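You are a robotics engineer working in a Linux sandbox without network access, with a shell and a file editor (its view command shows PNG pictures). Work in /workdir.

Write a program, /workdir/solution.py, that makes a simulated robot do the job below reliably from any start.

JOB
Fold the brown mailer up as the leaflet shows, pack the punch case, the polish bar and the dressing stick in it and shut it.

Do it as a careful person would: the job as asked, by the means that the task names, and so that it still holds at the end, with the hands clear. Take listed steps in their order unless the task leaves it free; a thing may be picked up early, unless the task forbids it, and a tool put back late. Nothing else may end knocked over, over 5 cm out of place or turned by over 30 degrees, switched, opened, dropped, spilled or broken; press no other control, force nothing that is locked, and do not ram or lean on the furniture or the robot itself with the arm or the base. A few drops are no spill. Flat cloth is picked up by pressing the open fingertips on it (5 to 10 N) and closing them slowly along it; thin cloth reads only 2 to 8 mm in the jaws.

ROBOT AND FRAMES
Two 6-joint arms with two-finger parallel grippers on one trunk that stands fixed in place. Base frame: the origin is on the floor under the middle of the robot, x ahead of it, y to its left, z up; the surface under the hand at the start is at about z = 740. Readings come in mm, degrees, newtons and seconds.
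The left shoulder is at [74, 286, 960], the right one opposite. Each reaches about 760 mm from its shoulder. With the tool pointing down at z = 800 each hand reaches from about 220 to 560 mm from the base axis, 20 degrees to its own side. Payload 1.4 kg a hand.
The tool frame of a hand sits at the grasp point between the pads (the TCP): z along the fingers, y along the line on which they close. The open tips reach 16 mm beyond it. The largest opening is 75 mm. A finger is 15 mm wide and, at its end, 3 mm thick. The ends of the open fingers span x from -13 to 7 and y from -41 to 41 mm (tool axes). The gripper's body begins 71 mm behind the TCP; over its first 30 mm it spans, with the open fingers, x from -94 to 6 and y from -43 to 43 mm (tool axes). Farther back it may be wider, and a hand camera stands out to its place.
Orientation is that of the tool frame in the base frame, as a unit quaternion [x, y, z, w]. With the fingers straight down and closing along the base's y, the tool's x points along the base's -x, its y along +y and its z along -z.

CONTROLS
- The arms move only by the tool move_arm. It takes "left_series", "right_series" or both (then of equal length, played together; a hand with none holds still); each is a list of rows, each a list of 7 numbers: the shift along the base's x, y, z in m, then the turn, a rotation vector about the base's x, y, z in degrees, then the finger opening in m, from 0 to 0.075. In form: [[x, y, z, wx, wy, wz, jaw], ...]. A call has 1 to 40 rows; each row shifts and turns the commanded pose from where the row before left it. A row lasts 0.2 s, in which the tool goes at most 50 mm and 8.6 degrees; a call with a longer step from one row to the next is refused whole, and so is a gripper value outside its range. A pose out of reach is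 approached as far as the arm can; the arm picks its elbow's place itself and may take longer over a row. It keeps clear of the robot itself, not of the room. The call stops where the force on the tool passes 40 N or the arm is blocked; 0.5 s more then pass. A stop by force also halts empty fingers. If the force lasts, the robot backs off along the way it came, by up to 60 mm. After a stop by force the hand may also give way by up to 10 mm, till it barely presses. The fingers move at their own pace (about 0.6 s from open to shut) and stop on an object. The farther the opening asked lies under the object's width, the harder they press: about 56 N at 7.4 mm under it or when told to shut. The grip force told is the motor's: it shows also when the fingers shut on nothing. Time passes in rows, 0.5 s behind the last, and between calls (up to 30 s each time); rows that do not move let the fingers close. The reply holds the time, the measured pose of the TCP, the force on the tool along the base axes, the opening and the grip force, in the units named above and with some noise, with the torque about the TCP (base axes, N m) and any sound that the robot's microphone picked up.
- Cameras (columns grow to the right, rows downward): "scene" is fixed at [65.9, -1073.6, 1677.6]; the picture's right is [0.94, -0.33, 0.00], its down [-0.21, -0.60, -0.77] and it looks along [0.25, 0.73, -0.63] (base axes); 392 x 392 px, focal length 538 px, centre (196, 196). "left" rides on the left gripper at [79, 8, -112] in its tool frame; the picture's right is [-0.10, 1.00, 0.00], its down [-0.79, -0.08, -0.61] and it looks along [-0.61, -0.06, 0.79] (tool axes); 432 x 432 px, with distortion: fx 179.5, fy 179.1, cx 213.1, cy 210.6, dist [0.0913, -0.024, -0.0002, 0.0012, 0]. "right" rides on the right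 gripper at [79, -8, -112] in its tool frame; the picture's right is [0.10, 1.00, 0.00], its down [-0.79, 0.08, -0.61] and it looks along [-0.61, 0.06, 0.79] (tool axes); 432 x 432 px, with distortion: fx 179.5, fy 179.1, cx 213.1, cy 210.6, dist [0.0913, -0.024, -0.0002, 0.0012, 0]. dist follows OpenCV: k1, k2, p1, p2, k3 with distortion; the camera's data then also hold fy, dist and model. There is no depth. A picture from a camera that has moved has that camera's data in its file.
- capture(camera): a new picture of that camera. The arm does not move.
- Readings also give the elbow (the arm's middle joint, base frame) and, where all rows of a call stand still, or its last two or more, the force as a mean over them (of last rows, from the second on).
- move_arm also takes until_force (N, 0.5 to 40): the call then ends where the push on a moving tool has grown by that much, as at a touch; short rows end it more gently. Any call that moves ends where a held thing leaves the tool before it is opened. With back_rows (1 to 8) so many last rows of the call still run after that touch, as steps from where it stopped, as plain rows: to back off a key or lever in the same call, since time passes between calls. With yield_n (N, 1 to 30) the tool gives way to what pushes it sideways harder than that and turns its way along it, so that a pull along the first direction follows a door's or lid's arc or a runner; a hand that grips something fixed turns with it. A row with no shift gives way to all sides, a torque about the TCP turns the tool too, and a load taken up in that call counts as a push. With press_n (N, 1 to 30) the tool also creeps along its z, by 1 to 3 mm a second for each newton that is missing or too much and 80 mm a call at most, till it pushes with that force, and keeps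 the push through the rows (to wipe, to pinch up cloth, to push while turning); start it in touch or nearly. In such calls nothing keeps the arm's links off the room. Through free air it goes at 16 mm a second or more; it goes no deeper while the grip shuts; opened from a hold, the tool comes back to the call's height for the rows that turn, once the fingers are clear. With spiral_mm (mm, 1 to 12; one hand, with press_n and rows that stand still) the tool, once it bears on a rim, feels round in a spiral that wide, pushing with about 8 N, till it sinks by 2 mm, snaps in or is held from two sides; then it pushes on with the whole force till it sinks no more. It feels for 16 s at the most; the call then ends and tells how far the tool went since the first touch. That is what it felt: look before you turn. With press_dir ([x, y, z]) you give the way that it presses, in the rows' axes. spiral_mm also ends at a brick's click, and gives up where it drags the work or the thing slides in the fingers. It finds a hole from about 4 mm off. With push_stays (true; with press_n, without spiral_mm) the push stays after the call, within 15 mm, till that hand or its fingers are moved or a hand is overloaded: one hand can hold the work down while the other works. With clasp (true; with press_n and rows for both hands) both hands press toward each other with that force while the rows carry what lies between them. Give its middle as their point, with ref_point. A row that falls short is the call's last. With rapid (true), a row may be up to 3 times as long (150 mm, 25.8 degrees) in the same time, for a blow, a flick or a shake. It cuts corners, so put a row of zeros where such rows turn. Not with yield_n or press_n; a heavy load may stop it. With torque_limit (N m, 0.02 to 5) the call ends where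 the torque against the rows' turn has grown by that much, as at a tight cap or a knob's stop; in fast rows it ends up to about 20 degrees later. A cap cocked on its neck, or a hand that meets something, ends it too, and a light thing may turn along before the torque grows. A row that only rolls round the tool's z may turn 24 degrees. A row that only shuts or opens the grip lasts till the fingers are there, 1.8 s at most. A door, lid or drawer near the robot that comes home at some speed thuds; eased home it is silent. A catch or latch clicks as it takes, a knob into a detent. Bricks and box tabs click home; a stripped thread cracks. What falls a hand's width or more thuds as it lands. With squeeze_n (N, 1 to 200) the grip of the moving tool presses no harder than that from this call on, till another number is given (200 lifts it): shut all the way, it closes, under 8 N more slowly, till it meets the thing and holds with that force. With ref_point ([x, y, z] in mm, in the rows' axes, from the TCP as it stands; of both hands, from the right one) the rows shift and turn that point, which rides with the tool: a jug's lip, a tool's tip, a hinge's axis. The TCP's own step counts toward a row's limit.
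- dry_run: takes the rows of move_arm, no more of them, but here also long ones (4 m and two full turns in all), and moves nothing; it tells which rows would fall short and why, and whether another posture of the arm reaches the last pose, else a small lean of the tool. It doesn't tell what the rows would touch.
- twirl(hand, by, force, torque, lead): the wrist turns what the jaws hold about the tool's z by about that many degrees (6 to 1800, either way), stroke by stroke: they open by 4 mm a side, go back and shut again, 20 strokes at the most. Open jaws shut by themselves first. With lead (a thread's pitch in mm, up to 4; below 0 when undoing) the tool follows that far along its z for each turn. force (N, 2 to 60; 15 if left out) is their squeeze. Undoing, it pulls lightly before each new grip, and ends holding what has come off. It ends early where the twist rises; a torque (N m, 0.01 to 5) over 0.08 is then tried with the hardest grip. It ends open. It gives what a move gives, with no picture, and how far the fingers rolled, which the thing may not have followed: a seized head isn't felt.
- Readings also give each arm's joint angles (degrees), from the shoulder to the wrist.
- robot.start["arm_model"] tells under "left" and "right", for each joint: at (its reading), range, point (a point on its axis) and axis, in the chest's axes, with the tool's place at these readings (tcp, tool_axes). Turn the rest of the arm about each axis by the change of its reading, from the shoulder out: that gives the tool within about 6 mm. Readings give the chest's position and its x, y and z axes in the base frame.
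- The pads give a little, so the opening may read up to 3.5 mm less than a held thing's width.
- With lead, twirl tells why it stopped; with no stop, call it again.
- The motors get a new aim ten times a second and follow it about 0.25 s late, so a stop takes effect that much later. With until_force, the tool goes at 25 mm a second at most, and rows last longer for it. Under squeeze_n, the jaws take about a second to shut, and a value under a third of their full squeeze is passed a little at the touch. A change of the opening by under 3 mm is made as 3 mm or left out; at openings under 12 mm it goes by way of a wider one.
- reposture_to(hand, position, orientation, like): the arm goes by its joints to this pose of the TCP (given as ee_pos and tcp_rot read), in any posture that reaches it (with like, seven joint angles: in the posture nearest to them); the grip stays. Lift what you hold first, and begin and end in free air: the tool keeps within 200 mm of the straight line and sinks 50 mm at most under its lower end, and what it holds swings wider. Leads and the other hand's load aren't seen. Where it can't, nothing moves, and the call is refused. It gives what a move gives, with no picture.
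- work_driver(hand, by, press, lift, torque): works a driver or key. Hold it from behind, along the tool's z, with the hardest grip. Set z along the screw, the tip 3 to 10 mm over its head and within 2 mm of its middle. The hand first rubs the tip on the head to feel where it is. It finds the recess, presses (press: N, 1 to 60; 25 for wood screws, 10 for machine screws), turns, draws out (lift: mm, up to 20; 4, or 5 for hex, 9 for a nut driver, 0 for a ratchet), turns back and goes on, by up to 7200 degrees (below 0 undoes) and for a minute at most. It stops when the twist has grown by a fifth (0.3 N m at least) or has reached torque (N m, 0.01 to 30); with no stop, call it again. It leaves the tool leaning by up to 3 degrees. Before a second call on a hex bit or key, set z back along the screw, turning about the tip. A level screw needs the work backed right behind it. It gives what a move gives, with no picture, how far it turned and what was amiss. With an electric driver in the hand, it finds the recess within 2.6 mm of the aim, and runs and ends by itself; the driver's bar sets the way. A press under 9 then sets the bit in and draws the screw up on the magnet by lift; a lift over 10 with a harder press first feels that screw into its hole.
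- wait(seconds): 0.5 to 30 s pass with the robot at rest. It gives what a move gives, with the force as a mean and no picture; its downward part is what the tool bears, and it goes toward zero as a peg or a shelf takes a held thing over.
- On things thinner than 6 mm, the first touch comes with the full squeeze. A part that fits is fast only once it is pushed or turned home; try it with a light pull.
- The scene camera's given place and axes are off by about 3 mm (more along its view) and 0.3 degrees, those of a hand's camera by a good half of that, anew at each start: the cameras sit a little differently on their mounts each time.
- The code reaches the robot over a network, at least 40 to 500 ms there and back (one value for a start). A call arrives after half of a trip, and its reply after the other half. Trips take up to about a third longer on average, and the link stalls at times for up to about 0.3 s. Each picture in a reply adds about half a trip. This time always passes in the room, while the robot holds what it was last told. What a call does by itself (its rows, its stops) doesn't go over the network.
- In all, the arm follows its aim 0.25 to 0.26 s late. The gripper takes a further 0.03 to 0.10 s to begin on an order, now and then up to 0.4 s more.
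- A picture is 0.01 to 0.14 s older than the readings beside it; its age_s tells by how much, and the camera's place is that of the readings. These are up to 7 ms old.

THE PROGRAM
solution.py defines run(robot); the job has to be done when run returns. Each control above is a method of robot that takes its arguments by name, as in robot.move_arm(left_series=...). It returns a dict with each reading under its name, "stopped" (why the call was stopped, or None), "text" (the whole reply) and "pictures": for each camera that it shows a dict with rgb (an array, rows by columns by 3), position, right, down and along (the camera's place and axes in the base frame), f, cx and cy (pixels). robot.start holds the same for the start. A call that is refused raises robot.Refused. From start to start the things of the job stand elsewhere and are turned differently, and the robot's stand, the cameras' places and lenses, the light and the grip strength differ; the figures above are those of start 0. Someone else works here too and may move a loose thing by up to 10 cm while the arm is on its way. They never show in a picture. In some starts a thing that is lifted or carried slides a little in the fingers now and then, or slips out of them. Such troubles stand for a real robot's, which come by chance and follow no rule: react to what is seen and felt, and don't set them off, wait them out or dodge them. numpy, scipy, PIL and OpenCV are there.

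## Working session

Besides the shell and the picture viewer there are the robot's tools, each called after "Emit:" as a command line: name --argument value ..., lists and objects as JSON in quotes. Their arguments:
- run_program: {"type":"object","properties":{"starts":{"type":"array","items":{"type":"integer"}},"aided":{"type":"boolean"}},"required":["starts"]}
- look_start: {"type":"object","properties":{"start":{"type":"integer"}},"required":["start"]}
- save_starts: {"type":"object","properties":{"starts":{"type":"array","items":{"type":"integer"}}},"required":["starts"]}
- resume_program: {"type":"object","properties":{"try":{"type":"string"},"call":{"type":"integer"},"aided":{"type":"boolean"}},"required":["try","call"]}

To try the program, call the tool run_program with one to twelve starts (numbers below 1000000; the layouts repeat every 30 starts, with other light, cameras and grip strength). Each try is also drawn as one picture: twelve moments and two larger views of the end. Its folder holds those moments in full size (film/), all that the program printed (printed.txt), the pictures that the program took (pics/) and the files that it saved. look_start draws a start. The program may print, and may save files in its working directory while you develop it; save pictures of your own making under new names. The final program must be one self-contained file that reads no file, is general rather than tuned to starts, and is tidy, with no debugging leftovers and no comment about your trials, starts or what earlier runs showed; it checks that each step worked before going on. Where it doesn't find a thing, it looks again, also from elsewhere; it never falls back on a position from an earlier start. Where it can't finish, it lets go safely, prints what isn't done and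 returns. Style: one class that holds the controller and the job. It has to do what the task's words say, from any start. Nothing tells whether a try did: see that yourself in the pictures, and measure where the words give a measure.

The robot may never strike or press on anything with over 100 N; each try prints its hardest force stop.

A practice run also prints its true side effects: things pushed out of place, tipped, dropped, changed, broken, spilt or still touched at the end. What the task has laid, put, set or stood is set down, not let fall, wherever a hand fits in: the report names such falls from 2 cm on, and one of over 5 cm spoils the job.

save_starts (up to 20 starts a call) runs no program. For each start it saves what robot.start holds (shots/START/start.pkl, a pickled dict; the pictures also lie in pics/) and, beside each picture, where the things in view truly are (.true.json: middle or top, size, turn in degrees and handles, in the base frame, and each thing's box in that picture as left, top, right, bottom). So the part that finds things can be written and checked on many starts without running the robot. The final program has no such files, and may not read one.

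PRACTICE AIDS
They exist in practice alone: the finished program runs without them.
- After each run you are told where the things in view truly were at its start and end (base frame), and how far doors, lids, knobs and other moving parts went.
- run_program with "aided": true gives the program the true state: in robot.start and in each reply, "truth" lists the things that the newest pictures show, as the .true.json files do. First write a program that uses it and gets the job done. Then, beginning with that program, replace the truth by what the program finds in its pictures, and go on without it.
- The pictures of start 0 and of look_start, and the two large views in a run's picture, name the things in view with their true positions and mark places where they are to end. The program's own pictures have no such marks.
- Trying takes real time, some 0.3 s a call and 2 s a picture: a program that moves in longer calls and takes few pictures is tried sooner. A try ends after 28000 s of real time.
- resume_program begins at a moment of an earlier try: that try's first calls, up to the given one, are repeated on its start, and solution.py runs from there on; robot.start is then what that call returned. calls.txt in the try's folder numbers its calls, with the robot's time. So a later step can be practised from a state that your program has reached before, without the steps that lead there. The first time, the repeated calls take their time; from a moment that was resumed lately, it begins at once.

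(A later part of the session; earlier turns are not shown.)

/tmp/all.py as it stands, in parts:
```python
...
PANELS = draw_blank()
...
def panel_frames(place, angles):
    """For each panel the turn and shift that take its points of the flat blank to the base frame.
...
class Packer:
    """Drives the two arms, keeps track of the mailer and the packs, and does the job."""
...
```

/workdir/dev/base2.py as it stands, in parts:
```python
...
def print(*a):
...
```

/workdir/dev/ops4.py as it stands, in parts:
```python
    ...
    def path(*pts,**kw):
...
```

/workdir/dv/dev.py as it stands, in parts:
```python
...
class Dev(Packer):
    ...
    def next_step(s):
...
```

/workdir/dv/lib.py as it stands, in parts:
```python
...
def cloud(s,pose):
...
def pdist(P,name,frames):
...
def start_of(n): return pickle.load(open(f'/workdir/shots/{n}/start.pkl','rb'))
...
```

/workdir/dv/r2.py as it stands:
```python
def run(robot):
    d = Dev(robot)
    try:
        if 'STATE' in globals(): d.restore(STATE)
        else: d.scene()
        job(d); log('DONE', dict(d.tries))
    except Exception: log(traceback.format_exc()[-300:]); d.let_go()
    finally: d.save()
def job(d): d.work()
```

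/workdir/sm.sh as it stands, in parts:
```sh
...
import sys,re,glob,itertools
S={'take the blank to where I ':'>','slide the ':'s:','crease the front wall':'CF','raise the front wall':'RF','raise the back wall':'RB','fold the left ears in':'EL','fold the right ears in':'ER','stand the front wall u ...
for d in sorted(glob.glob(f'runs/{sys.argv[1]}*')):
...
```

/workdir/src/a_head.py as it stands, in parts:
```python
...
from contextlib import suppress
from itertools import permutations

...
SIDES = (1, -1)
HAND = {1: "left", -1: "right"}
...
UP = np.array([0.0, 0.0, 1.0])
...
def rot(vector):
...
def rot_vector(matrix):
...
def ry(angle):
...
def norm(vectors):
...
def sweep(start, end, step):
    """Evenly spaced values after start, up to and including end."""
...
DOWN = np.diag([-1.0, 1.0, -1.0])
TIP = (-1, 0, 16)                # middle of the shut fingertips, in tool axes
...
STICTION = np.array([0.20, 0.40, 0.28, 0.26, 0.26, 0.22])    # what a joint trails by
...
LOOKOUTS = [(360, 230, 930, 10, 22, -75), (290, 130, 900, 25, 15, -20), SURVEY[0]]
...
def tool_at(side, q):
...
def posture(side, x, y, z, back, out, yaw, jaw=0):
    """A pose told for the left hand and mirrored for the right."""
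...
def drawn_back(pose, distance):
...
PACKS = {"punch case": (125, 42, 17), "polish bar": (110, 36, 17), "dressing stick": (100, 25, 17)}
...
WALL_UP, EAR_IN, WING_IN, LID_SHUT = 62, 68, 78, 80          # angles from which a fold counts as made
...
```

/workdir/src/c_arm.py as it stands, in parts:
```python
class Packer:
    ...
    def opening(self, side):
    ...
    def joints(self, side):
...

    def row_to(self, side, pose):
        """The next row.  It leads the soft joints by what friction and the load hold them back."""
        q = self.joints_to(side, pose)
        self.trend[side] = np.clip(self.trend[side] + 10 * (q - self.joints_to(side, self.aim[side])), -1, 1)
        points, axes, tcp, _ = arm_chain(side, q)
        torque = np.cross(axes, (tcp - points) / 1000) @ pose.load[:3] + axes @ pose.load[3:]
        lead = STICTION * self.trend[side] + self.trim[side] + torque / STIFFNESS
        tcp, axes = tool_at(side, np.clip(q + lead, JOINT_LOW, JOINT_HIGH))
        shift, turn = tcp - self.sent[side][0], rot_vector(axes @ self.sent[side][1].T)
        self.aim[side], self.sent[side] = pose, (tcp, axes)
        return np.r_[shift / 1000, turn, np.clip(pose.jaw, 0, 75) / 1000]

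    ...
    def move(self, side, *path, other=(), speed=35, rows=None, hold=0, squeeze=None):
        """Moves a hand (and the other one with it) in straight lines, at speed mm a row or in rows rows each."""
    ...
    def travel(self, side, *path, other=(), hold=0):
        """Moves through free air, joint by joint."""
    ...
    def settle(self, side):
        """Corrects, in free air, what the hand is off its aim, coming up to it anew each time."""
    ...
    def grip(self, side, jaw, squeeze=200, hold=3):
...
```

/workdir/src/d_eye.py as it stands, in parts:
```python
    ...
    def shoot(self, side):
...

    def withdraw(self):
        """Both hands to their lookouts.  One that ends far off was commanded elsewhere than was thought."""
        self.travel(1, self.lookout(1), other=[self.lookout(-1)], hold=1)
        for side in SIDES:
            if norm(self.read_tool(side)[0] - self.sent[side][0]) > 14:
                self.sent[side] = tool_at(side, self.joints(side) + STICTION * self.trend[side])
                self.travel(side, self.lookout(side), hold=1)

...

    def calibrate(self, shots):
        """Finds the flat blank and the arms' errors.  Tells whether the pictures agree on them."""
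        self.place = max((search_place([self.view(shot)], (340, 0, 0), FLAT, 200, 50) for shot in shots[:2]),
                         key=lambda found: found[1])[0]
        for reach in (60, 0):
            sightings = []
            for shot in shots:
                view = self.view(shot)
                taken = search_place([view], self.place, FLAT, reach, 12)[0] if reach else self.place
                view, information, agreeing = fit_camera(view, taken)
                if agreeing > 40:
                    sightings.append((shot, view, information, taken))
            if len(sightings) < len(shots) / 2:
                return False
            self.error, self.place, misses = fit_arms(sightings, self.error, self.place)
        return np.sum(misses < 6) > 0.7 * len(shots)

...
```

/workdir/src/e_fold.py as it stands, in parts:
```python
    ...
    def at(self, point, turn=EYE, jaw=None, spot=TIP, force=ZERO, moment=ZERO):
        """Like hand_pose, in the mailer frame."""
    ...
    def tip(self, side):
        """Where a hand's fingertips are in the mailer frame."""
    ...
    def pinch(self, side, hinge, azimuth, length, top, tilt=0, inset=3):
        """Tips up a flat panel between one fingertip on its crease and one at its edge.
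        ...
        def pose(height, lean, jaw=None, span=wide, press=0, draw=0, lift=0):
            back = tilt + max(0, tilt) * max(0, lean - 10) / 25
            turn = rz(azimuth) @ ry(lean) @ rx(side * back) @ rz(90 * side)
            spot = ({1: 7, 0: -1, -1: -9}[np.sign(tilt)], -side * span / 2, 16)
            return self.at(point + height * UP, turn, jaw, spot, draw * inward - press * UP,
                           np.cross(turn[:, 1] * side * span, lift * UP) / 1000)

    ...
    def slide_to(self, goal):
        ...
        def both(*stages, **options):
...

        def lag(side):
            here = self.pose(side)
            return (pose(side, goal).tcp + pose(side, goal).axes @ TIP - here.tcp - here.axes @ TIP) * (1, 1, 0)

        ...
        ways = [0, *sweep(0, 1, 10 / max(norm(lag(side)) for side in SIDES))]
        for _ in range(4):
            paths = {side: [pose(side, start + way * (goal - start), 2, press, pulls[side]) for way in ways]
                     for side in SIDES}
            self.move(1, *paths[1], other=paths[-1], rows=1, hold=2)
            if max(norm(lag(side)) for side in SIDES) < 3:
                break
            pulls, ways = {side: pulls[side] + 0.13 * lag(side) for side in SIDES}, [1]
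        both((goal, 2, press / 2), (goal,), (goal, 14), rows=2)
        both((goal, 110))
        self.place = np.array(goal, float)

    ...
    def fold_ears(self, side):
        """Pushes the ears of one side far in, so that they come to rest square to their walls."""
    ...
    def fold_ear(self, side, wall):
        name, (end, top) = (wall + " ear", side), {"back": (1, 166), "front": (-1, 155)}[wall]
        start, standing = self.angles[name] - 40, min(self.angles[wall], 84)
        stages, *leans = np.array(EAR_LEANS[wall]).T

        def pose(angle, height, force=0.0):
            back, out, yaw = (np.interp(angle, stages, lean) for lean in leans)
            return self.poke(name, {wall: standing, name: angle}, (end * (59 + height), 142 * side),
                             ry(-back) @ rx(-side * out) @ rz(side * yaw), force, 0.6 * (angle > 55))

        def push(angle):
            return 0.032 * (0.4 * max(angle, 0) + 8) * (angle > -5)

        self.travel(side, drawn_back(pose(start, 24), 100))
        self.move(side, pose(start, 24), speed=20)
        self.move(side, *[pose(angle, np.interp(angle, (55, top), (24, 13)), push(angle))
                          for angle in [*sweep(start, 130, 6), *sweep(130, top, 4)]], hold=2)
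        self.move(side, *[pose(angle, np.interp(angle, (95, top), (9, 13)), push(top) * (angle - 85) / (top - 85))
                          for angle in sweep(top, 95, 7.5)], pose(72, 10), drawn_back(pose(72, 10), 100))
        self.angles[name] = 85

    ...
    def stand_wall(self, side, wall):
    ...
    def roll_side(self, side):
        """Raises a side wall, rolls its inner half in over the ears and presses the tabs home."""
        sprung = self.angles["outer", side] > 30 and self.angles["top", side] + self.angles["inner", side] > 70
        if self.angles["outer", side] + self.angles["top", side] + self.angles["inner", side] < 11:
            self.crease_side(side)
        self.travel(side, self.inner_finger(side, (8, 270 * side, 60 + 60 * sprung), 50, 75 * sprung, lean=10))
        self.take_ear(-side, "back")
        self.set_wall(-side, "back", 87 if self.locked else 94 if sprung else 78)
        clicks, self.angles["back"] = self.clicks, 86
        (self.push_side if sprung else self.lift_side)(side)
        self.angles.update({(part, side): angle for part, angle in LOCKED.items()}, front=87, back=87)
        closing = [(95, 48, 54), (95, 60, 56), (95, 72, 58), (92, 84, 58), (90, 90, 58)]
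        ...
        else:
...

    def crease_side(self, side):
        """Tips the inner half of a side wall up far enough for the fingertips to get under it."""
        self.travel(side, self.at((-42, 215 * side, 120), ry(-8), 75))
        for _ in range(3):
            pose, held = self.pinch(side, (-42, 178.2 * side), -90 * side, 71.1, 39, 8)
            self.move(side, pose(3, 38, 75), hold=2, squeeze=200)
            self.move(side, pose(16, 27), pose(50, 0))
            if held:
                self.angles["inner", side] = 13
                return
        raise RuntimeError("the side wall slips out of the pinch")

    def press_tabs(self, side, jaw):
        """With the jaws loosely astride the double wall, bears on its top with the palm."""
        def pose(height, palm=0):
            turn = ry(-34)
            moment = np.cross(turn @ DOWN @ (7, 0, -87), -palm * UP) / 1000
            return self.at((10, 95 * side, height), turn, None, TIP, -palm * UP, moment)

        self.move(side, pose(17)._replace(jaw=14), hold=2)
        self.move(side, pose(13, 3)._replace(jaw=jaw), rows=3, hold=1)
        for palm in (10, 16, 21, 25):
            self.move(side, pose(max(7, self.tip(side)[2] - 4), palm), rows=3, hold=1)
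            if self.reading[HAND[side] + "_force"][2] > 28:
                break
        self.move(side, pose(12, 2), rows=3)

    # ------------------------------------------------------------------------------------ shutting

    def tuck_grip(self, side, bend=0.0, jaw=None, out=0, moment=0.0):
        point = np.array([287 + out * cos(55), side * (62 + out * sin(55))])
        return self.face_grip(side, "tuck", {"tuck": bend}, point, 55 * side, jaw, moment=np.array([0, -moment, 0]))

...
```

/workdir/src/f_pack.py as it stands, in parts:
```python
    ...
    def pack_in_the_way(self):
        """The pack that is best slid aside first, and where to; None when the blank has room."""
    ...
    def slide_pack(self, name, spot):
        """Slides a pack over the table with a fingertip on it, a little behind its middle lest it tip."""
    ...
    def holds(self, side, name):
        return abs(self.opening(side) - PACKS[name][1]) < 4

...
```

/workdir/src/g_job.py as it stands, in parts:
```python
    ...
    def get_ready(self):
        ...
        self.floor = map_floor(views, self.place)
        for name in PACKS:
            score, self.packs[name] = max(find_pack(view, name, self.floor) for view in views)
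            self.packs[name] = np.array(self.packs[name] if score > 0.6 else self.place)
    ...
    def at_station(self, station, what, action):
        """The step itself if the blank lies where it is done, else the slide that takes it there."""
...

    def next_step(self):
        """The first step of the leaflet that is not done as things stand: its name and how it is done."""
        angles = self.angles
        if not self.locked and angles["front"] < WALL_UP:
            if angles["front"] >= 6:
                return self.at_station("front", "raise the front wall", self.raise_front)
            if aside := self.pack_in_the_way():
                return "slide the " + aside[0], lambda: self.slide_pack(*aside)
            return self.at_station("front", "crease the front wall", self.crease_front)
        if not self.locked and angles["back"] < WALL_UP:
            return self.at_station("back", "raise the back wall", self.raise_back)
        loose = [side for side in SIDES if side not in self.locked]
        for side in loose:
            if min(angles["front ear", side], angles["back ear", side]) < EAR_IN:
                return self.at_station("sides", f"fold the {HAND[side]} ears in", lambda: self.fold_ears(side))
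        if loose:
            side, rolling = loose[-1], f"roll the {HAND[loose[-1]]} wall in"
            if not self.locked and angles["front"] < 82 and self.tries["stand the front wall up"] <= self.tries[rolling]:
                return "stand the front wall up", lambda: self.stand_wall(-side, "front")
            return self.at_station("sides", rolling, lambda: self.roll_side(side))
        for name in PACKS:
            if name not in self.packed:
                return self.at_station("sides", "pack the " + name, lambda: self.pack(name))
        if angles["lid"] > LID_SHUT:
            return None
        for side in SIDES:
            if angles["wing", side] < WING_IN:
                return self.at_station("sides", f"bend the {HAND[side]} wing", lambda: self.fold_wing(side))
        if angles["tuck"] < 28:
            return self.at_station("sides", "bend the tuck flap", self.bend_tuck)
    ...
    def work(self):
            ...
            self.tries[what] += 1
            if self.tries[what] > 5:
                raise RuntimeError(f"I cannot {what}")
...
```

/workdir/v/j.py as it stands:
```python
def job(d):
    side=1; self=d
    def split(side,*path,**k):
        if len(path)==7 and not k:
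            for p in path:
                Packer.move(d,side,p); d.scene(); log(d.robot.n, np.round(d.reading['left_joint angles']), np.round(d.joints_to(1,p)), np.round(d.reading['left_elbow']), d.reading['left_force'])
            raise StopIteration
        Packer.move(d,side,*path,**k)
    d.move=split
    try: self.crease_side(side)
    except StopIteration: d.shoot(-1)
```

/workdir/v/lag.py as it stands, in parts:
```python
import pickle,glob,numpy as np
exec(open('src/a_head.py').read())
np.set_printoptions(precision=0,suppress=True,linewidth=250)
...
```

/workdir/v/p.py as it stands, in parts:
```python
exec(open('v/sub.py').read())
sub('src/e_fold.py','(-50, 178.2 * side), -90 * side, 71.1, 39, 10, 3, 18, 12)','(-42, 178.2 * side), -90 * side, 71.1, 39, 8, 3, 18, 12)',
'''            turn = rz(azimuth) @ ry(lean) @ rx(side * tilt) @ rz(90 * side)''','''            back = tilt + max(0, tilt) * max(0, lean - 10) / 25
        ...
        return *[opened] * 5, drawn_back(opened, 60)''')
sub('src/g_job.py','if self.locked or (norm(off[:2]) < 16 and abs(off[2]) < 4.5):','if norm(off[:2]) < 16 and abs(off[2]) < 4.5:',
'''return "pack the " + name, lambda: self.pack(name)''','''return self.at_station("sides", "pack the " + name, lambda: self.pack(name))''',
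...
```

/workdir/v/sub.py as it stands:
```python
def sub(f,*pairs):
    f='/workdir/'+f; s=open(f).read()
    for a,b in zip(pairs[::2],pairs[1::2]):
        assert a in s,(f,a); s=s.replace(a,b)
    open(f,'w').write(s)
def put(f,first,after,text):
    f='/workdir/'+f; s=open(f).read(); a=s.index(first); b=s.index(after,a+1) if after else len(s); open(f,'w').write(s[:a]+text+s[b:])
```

```bash
cd /workdir; cp -r src bak/src_102; python3 - <<'E'
exec(open('v/sub.py').read())
put('src/d_eye.py','    def withdraw(self):','    def calibrate(','''    def both_to(self, spec):
        """Both hands to a posture, in free air."""
        self.travel(1, posture(1, *spec, 75), other=[posture(-1, *spec, 75)], hold=2)
        for side in SIDES:
            self.catch_up(side)

    def withdraw(self):
        self.both_to(LOOKOUTS[-1])

    def shots_from(self, postures):
        shots = []
        for spec in postures:
            self.both_to(spec)
            shots += [self.shoot(side) for side in SIDES]
        if postures[-1] != LOOKOUTS[-1]:
            self.withdraw()
        return shots

''')
sub('src/c_arm.py','''    def row_to(self''','''    def catch_up(self, side):
        """Where a free hand has come to rest shows how far the robot's command has strayed from the one sent."""
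        (tcp, axes), (sent, sent_axes) = tool_at(side, self.joints(side) + STICTION * self.trend[side]), self.sent[side]
        share = np.interp(norm(tcp - sent), (3, 10), (0.3, 1))
        self.sent[side] = sent + share * (tcp - sent), rot(share * rot_vector(axes @ sent_axes.T)) @ sent_axes

    def row_to(self''')
put('src/e_fold.py','        def lag(side):','        both((goal, 2, press / 2)','''        def path(side):
            way = pose(side, goal).tcp - pose(side, start).tcp
            return [pose(side, start + share * (goal - start), 2, press, 0.6 * press * way / max(6, norm(way)))
                    for share in (0, *sweep(0, 1, 10 / farthest))]

        farthest = max(norm(pose(side, goal).tcp - pose(side, start).tcp) for side in SIDES)
        self.travel(1, pose(1, start, 110), other=[pose(-1, start, 110)])
        both((start, 14))
        both((start,), (start, 2, press), rows=3)
        self.move(1, *path(1), other=path(-1), rows=1, hold=2)
''')
sub('src/e_fold.py','''        self.move(side, pose(start, 24), speed=20)
''','''        self.move(side, pose(start, 24), speed=20)
        self.settle(side)
''','''        if self.angles["outer", side] + self.angles["top", side] + self.angles["inner", side] < 11:
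            self.crease_side(side)
''','')
put('src/e_fold.py','    def crease_side(self','    def press_tabs(','''    def crease_side(self, side):
        """Tips the inner half of a side wall up far enough for the fingertips to get under it."""
        self.travel(side, self.at((-42, 215 * side, 120), ry(-8), 75))
        pose, _ = self.pinch(side, (-42, 178.2 * side), -90 * side, 71.1, 39, 14 if self.locked else 8)
        self.move(side, pose(3, 38, 75), hold=2, squeeze=200)
        self.move(side, pose(16, 27), pose(50, 0))
        self.angles["inner", side] = 13

    def tab_press(self, side, height, jaw=None, palm=0):
        """The jaws astride a double wall, the palm bearing on its top."""
        turn = ry(-34)
        moment = np.cross(turn @ DOWN @ (7, 0, -87), -palm * UP) / 1000
        return self.at((10, 95 * side, height), turn, jaw, TIP, -palm * UP, moment)

''')
put('src/e_fold.py','    def press_tabs(','    # ------------------------------------------------------------------------------------ shutting','''    def press_tabs(self, side, jaw):
        self.move(side, self.tab_press(side, 17, 14), hold=2)
        self.move(side, self.tab_press(side, 13, jaw, 3), rows=3, hold=1)
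        for palm in (10, 16, 21, 25):
            self.move(side, self.tab_press(side, max(7, self.tip(side)[2] - 4), None, palm), rows=3, hold=1)
            if self.reading[HAND[side] + "_force"][2] > 28:
                break
        self.move(side, self.tab_press(side, 12, None, 2), rows=3)

    def seat_side(self, side):
        """Presses the wall that was locked first fully home, now that the ends stand square."""
        above = drawn_back(self.tab_press(side, 17, 40), 100)
        self.travel(side, above)
        self.move(side, self.tab_press(side, 22), speed=20, squeeze=200)
        self.settle(side)
        self.press_tabs(side, 9.7)
        self.grip(side, 30, hold=2)
        self.move(side, above, speed=20)

''')
put('src/g_job.py','    def next_step(self):','        for name in PACKS:\n            if name not in self.packed','''    def next_step(self):
        """The first step of the leaflet that is not done as things stand: its name and how it is done."""
        angles = self.angles
        for wall, side in product(("front", "back"), SIDES):
            if not self.locked and 35 < angles[wall] < WALL_UP + 6 and angles[wall + " ear", side] > 50:
                return f"stand the {wall} wall up", lambda: self.stand_wall(side, wall)
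        if not self.locked and angles["front"] < WALL_UP:
            if angles["front"] >= 6:
                return self.at_station("front", "raise the front wall", self.raise_front)
            if aside := self.pack_in_the_way():
                return "slide the " + aside[0], lambda: self.slide_pack(*aside)
            return self.at_station("front", "crease the front wall", self.crease_front)
        if not self.locked and angles["back"] < WALL_UP:
            return self.at_station("back", "raise the back wall", self.raise_back)
        loose = [side for side in SIDES if side not in self.locked]
        for side in loose:
            if min(angles["front ear", side], angles["back ear", side]) < EAR_IN:
                return self.at_station("sides", f"fold the {HAND[side]} ears in", lambda: self.fold_ears(side))
        for side in loose:
            if angles["outer", side] + angles["top", side] + angles["inner", side] < 10:
                return self.at_station("sides", f"crease the {HAND[side]} wall", lambda: self.crease_side(side))
        if loose:
            side, rolling = loose[-1], f"roll the {HAND[loose[-1]]} wall in"
            if not self.locked and angles["front"] < 82 and self.tries["stand the front wall up"] <= self.tries[rolling]:
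                return "stand the front wall up", lambda: self.stand_wall(-side, "front")
            return self.at_station("sides", rolling, lambda: self.roll_side(side))
        if not self.tries["seat the first wall"]:
            return self.at_station("sides", "seat the first wall", lambda: self.seat_side(self.locked[0]))
''')
sub('src/g_job.py','if self.tries[what] > 5:','if self.tries[what] > 7:')
sub('src/a_head.py','import permutations','import permutations, product')
sub('src/f_pack.py','return abs(self.opening(side) - PACKS[name][1]) < 4','return 12 < self.opening(side) < PACKS[name][1] + 4')
E
sed -i "s/'stand the back wall up':'SB',/'stand the back wall up':'SB','crease the left wall':'CL','crease the right wall':'CR','seat the first wall':'SEAT',/" sm.sh
cat dv/mock.py; echo 'def job(d): d.LIMIT=5; d.work()' > v/j.py; ./mk.sh src/*.py dv/dev.py dv/r2.py v/j.py
```

```text
# usage: mock.py layout [lead]  -- offline run of the job with a perfect robot: joint room and clearances
exec(open('/workdir/dv/lib.py').read())
import traceback
class Robot:
    Refused=KeyError
    def __init__(s,n): s.start=start_of(n); s.r=dict(s.start,stopped=None,text='click',left_gripper_force=10,right_gripper_force=10); s.n=0; s.rows=0
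    def move_arm(s,**k):
        s.n+=1
        for side,h in HAND.items():
            p=np.array(s.r[h+'_ee_pos']); R=Rotation.from_quat(s.r[h+'_tcp_rot'])
            assert len(k.get(h+'_series',[]))<=40
            for row in k.get(h+'_series',[]):
                assert norm(row[:3])<0.05 and norm(row[3:6])<8.6
                p=p+np.array(row[:3])*1000; R=Rotation.from_rotvec(row[3:6],degrees=True)*R; s.r[h+'_gripper_width']=row[6]*1000
                note(f'{h[0]} joint',joint_room(side,Pose(p,R.as_matrix()))+1)
            s.r[h+'_ee_pos']=list(p); s.r[h+'_tcp_rot']=list(R.as_quat())
        s.rows+=max(len(k.get(h+'_series',[])) for h in HAND.values()); return dict(s.r)
NOTES={}
def note(k,v):
    if v<6:
        w=[f for f in traceback.extract_stack() if f.filename=='/tmp/all.py' and f.name not in ('work','<lambda>','play','move','travel','grip','both')]
        key='/'.join(f'{f.name}:{f.lineno}' for f in w[-2:]); d=NOTES.setdefault(key,{}); d[k]=min(d.get(k,9),round(v))
class Mock(Packer):
    free=False
    def settle(s,side): pass
    def look(s,*a): s.shots_from(LOOKOUTS)
    def look_for(s,name):
        try: super().look_for(name)
        except StopIteration: pass
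    def shoot(s,side):
        if traceback.extract_stack()[-2].name=='sees_pack': raise StopIteration
    def sees_inside(s,*a): return True
    def holds(s,*a): return True
    def opening(s,side): return 65
    def travel(s,*a,**k): s.free=True; super().travel(*a,**k); s.free=False
    def play(s,steps,squeeze=None):
        N=max(map(len,steps.values())); F=panel_frames(s.place,s.angles)
        for i in sorted({*range(0,N,2),N-1}):
            C={h:cloud(h,steps[h][min(i,len(steps[h])-1)] if h in steps else s.aim[h]) for h in SIDES}
            for h in steps:
                for k,P in C[h].items():
                    if k=='finger' and not s.free: continue
                    note(f'{HAND[h][0]} {k}/table',P[:,2].min()-TABLE); note(f'{HAND[h][0]} {k}/robot',body_gap(P)+25)
                    for n in PANELS: note(f'{HAND[h][0]} {k}/{short(n)}',pdist(P,n,F))
                    Q=P[(abs(P[:,1])<230)&(P[:,2]<1000)]
                    if len(Q): note(f'{HAND[h][0]} {k}/leaflet',s.end-(Q[:,0]-0.4*(Q[:,2]-TABLE)).max())
            note('hands',hands_gap(C)-12)
        super().play(steps,squeeze)
    def get_ready(s):
        n=int(sys.argv[1]); s.place,T=layout(n); s.packs={k:np.array([*T[k]['centre'][:2],T[k]['yaw']]) for k in PACKS}
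        edge=int(sys.argv[3]) if len(sys.argv)>3 else 180; s.end=end=edge+520; s.floor=(CELLS[...,0]>edge)&(CELLS[...,0]<end)&(abs(CELLS[...,1])<480)
        s.lead=side=int(sys.argv[2]); s.withdraw()
        for k in PACKS: s.look_for(k)
        s.stations={"front":np.array([max(min(385,end-340+np.interp(end,(640,690),(32,22))),edge+135),40*side,-np.interp(end,(640,690),(32,22))*side]),"back":np.array([max(min(355,end-322),edge+70),45*side,-4*side]),"sides":np.array([390,0,0])}
    def press_tabs(s,side,jaw):
        s.angles.update({(k,side):90 for k in ('outer','top','inner','front ear','back ear')},front=88,back=88); super().press_tabs(side,jaw)
r=Robot(int(sys.argv[1])); m=Mock(r); m.work()
for k,v in NOTES.items(): print(k,' '.join(f'{a}={b}' for a,b in v.items()))
print(dict(m.tries),r.n,r.rows)
```

```bash
cd /workdir; python3 dv/mock.py 0 -1 2>&1 | grep -E 'seat|crease_side|slide_to|Error|tries|^\{' | cut -c1-260
```

```text
crease_side:1237 l rack/l.back_ear=0 r rack/r.back_ear=0
seat_side:1262/press_tabs:1249 r rack/r.top=5
seat_side:1262/press_tabs:1251 r rack/r.outer=2 r rack/r.top=0 r rack/r.inner=1 r rack/r.front_ear=4
seat_side:1262/press_tabs:1254 r rack/r.front_ear=5 r rack/r.outer=3 r rack/r.top=1 r rack/r.inner=2
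seat_side:1263 r rack/r.outer=6 r rack/r.top=4 r rack/r.inner=5
{'slide the punch case': 2, 'slide the dressing stick': 2, 'slide the polish bar': 3, 'take the blank to where I crease the front wall': 1, 'crease the front wall': 1, 'raise the front wall': 1, 'take the blank to where I raise the back wall': 1, 'raise the ba
```

```bash
cd /workdir; sed -n 1237p /tmp/all.py; cat > v/c.py <<'E'
exec(open('/workdir/dv/lib.py').read())
class R: start=start_of(0)
p=Packer(R); p.place=np.array([390.,0,0]); side=1
for bw,ear in ((77,85),(83,85),(77,75),(83,75),(87,90)):
    p.angles.update({'front':82,'back':bw,**{(e,s):ear for e in('front ear','back ear') for s in SIDES}})
    F=panel_frames(p.place,p.angles)
    for tilt in (8,11,14):
        out=[]
        def mv(side,*path,**k):
            pass
        p.move=mv; p.settle=lambda s:0
        pose,_=p.pinch(side,(-42,178.2),-90,71.1,39,tilt)
        for nm,P in (('pin39',pose(0,39,66,66.6)),('open',pose(3,38,75)),('16,27',pose(16,27,75))):
            C=cloud(side,P); d=min((pdist(Q,n,F),k,str(n)) for k,Q in C.items() for n in PANELS if k!='finger' and n not in [('inner',1),('top',1),('outer',1)])
            w=min(pdist(C['arm'],n,F) for n in PANELS)
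            out.append(f'{nm} {d[0]:.0f} {d[1]} {d[2]} arm {w:.0f}')
        print(bw,ear,tilt,' | '.join(out))
E
python3 v/c.py
```

```text
        self.move(side, pose(3, 38, 75), hold=2, squeeze=200)
77 85 8 pin39 0 rack ('back ear', 1) arm 99 | open 1 rack ('back ear', 1) arm 99 | 16,27 26 rack ('back ear', 1) arm 99
77 85 11 pin39 5 rack ('back ear', 1) arm 99 | open 7 rack ('back ear', 1) arm 99 | 16,27 31 rack ('back ear', 1) arm 99
77 85 14 pin39 3 rack ('front ear', 1) arm 99 | open 7 rack ('front ear', 1) arm 99 | 16,27 36 rack ('back ear', 1) arm 99
83 85 8 pin39 0 rack ('back ear', 1) arm 99 | open 1 rack ('back ear', 1) arm 99 | 16,27 27 rack ('back ear', 1) arm 99
83 85 11 pin39 6 rack ('back ear', 1) arm 99 | open 9 rack ('back ear', 1) arm 99 | 16,27 31 rack ('back ear', 1) arm 99
83 85 14 pin39 3 rack ('front ear', 1) arm 99 | open 7 rack ('front ear', 1) arm 99 | 16,27 37 rack ('front ear', 1) arm 99
77 75 8 pin39 0 rack ('back ear', 1) arm 99 | open 3 rack ('back ear', 1) arm 99 | 16,27 23 rack ('back ear', 1) arm 99
77 75 11 pin39 4 rack ('front ear', 1) arm 99 | open 12 rack ('front ear', 1) arm 99 | 16,27 29 rack ('back ear', 1) arm 99
77 75 14 pin39 4 rack ('front ear', 1) arm 99 | open 11 rack ('front ear', 1) arm 99 | 16,27 35 rack ('back ear', 1) arm 99
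83 75 8 pin39 0 rack ('back ear', 1) arm 99 | open 2 rack ('back ear', 1) arm 99 | 16,27 24 rack ('back ear', 1) arm 99
83 75 11 pin39 4 rack ('front ear', 1) arm 99 | open 12 rack ('front ear', 1) arm 99 | 16,27 29 rack ('back ear', 1) arm 99
83 75 14 pin39 4 rack ('front ear', 1) arm 99 | open 11 rack ('front ear', 1) arm 99 | 16,27 35 rack ('front ear', 1) arm 99
87 90 8 pin39 3 rack ('back ear', 1) arm 99 | open 4 rack ('back ear', 1) arm 99 | 16,27 18 arm ('wing', 1) arm 18
87 90 11 pin39 6 rack ('back ear', 1) arm 99 | open 9 rack ('back ear', 1) arm 99 | 16,27 33 rack ('back ear', 1) arm 99
87 90 14 pin39 4 rack ('front ear', 1) arm 99 | open 8 rack ('front ear', 1) arm 99 | 16,27 39 rack ('front ear', 1) arm 99
```

```bash
cd /workdir; python3 - <<'E'
exec(open('v/sub.py').read())
sub('src/e_fold.py','max(0, lean - 10) / 25','max(0, lean - 10) / 15','71.1, 39, 14 if self.locked else 8)','71.1, 39, 8)')
E
./mk.sh src/*.py dv/dev.py dv/r2.py v/j.py; python3 dv/mock.py 0 1 2>&1 | grep -E 'crease_side|pinch|Error' | cut -c1-200
```

```text
crease_side:1237 l rack/l.back_ear=5 r rack/r.back_ear=5
```

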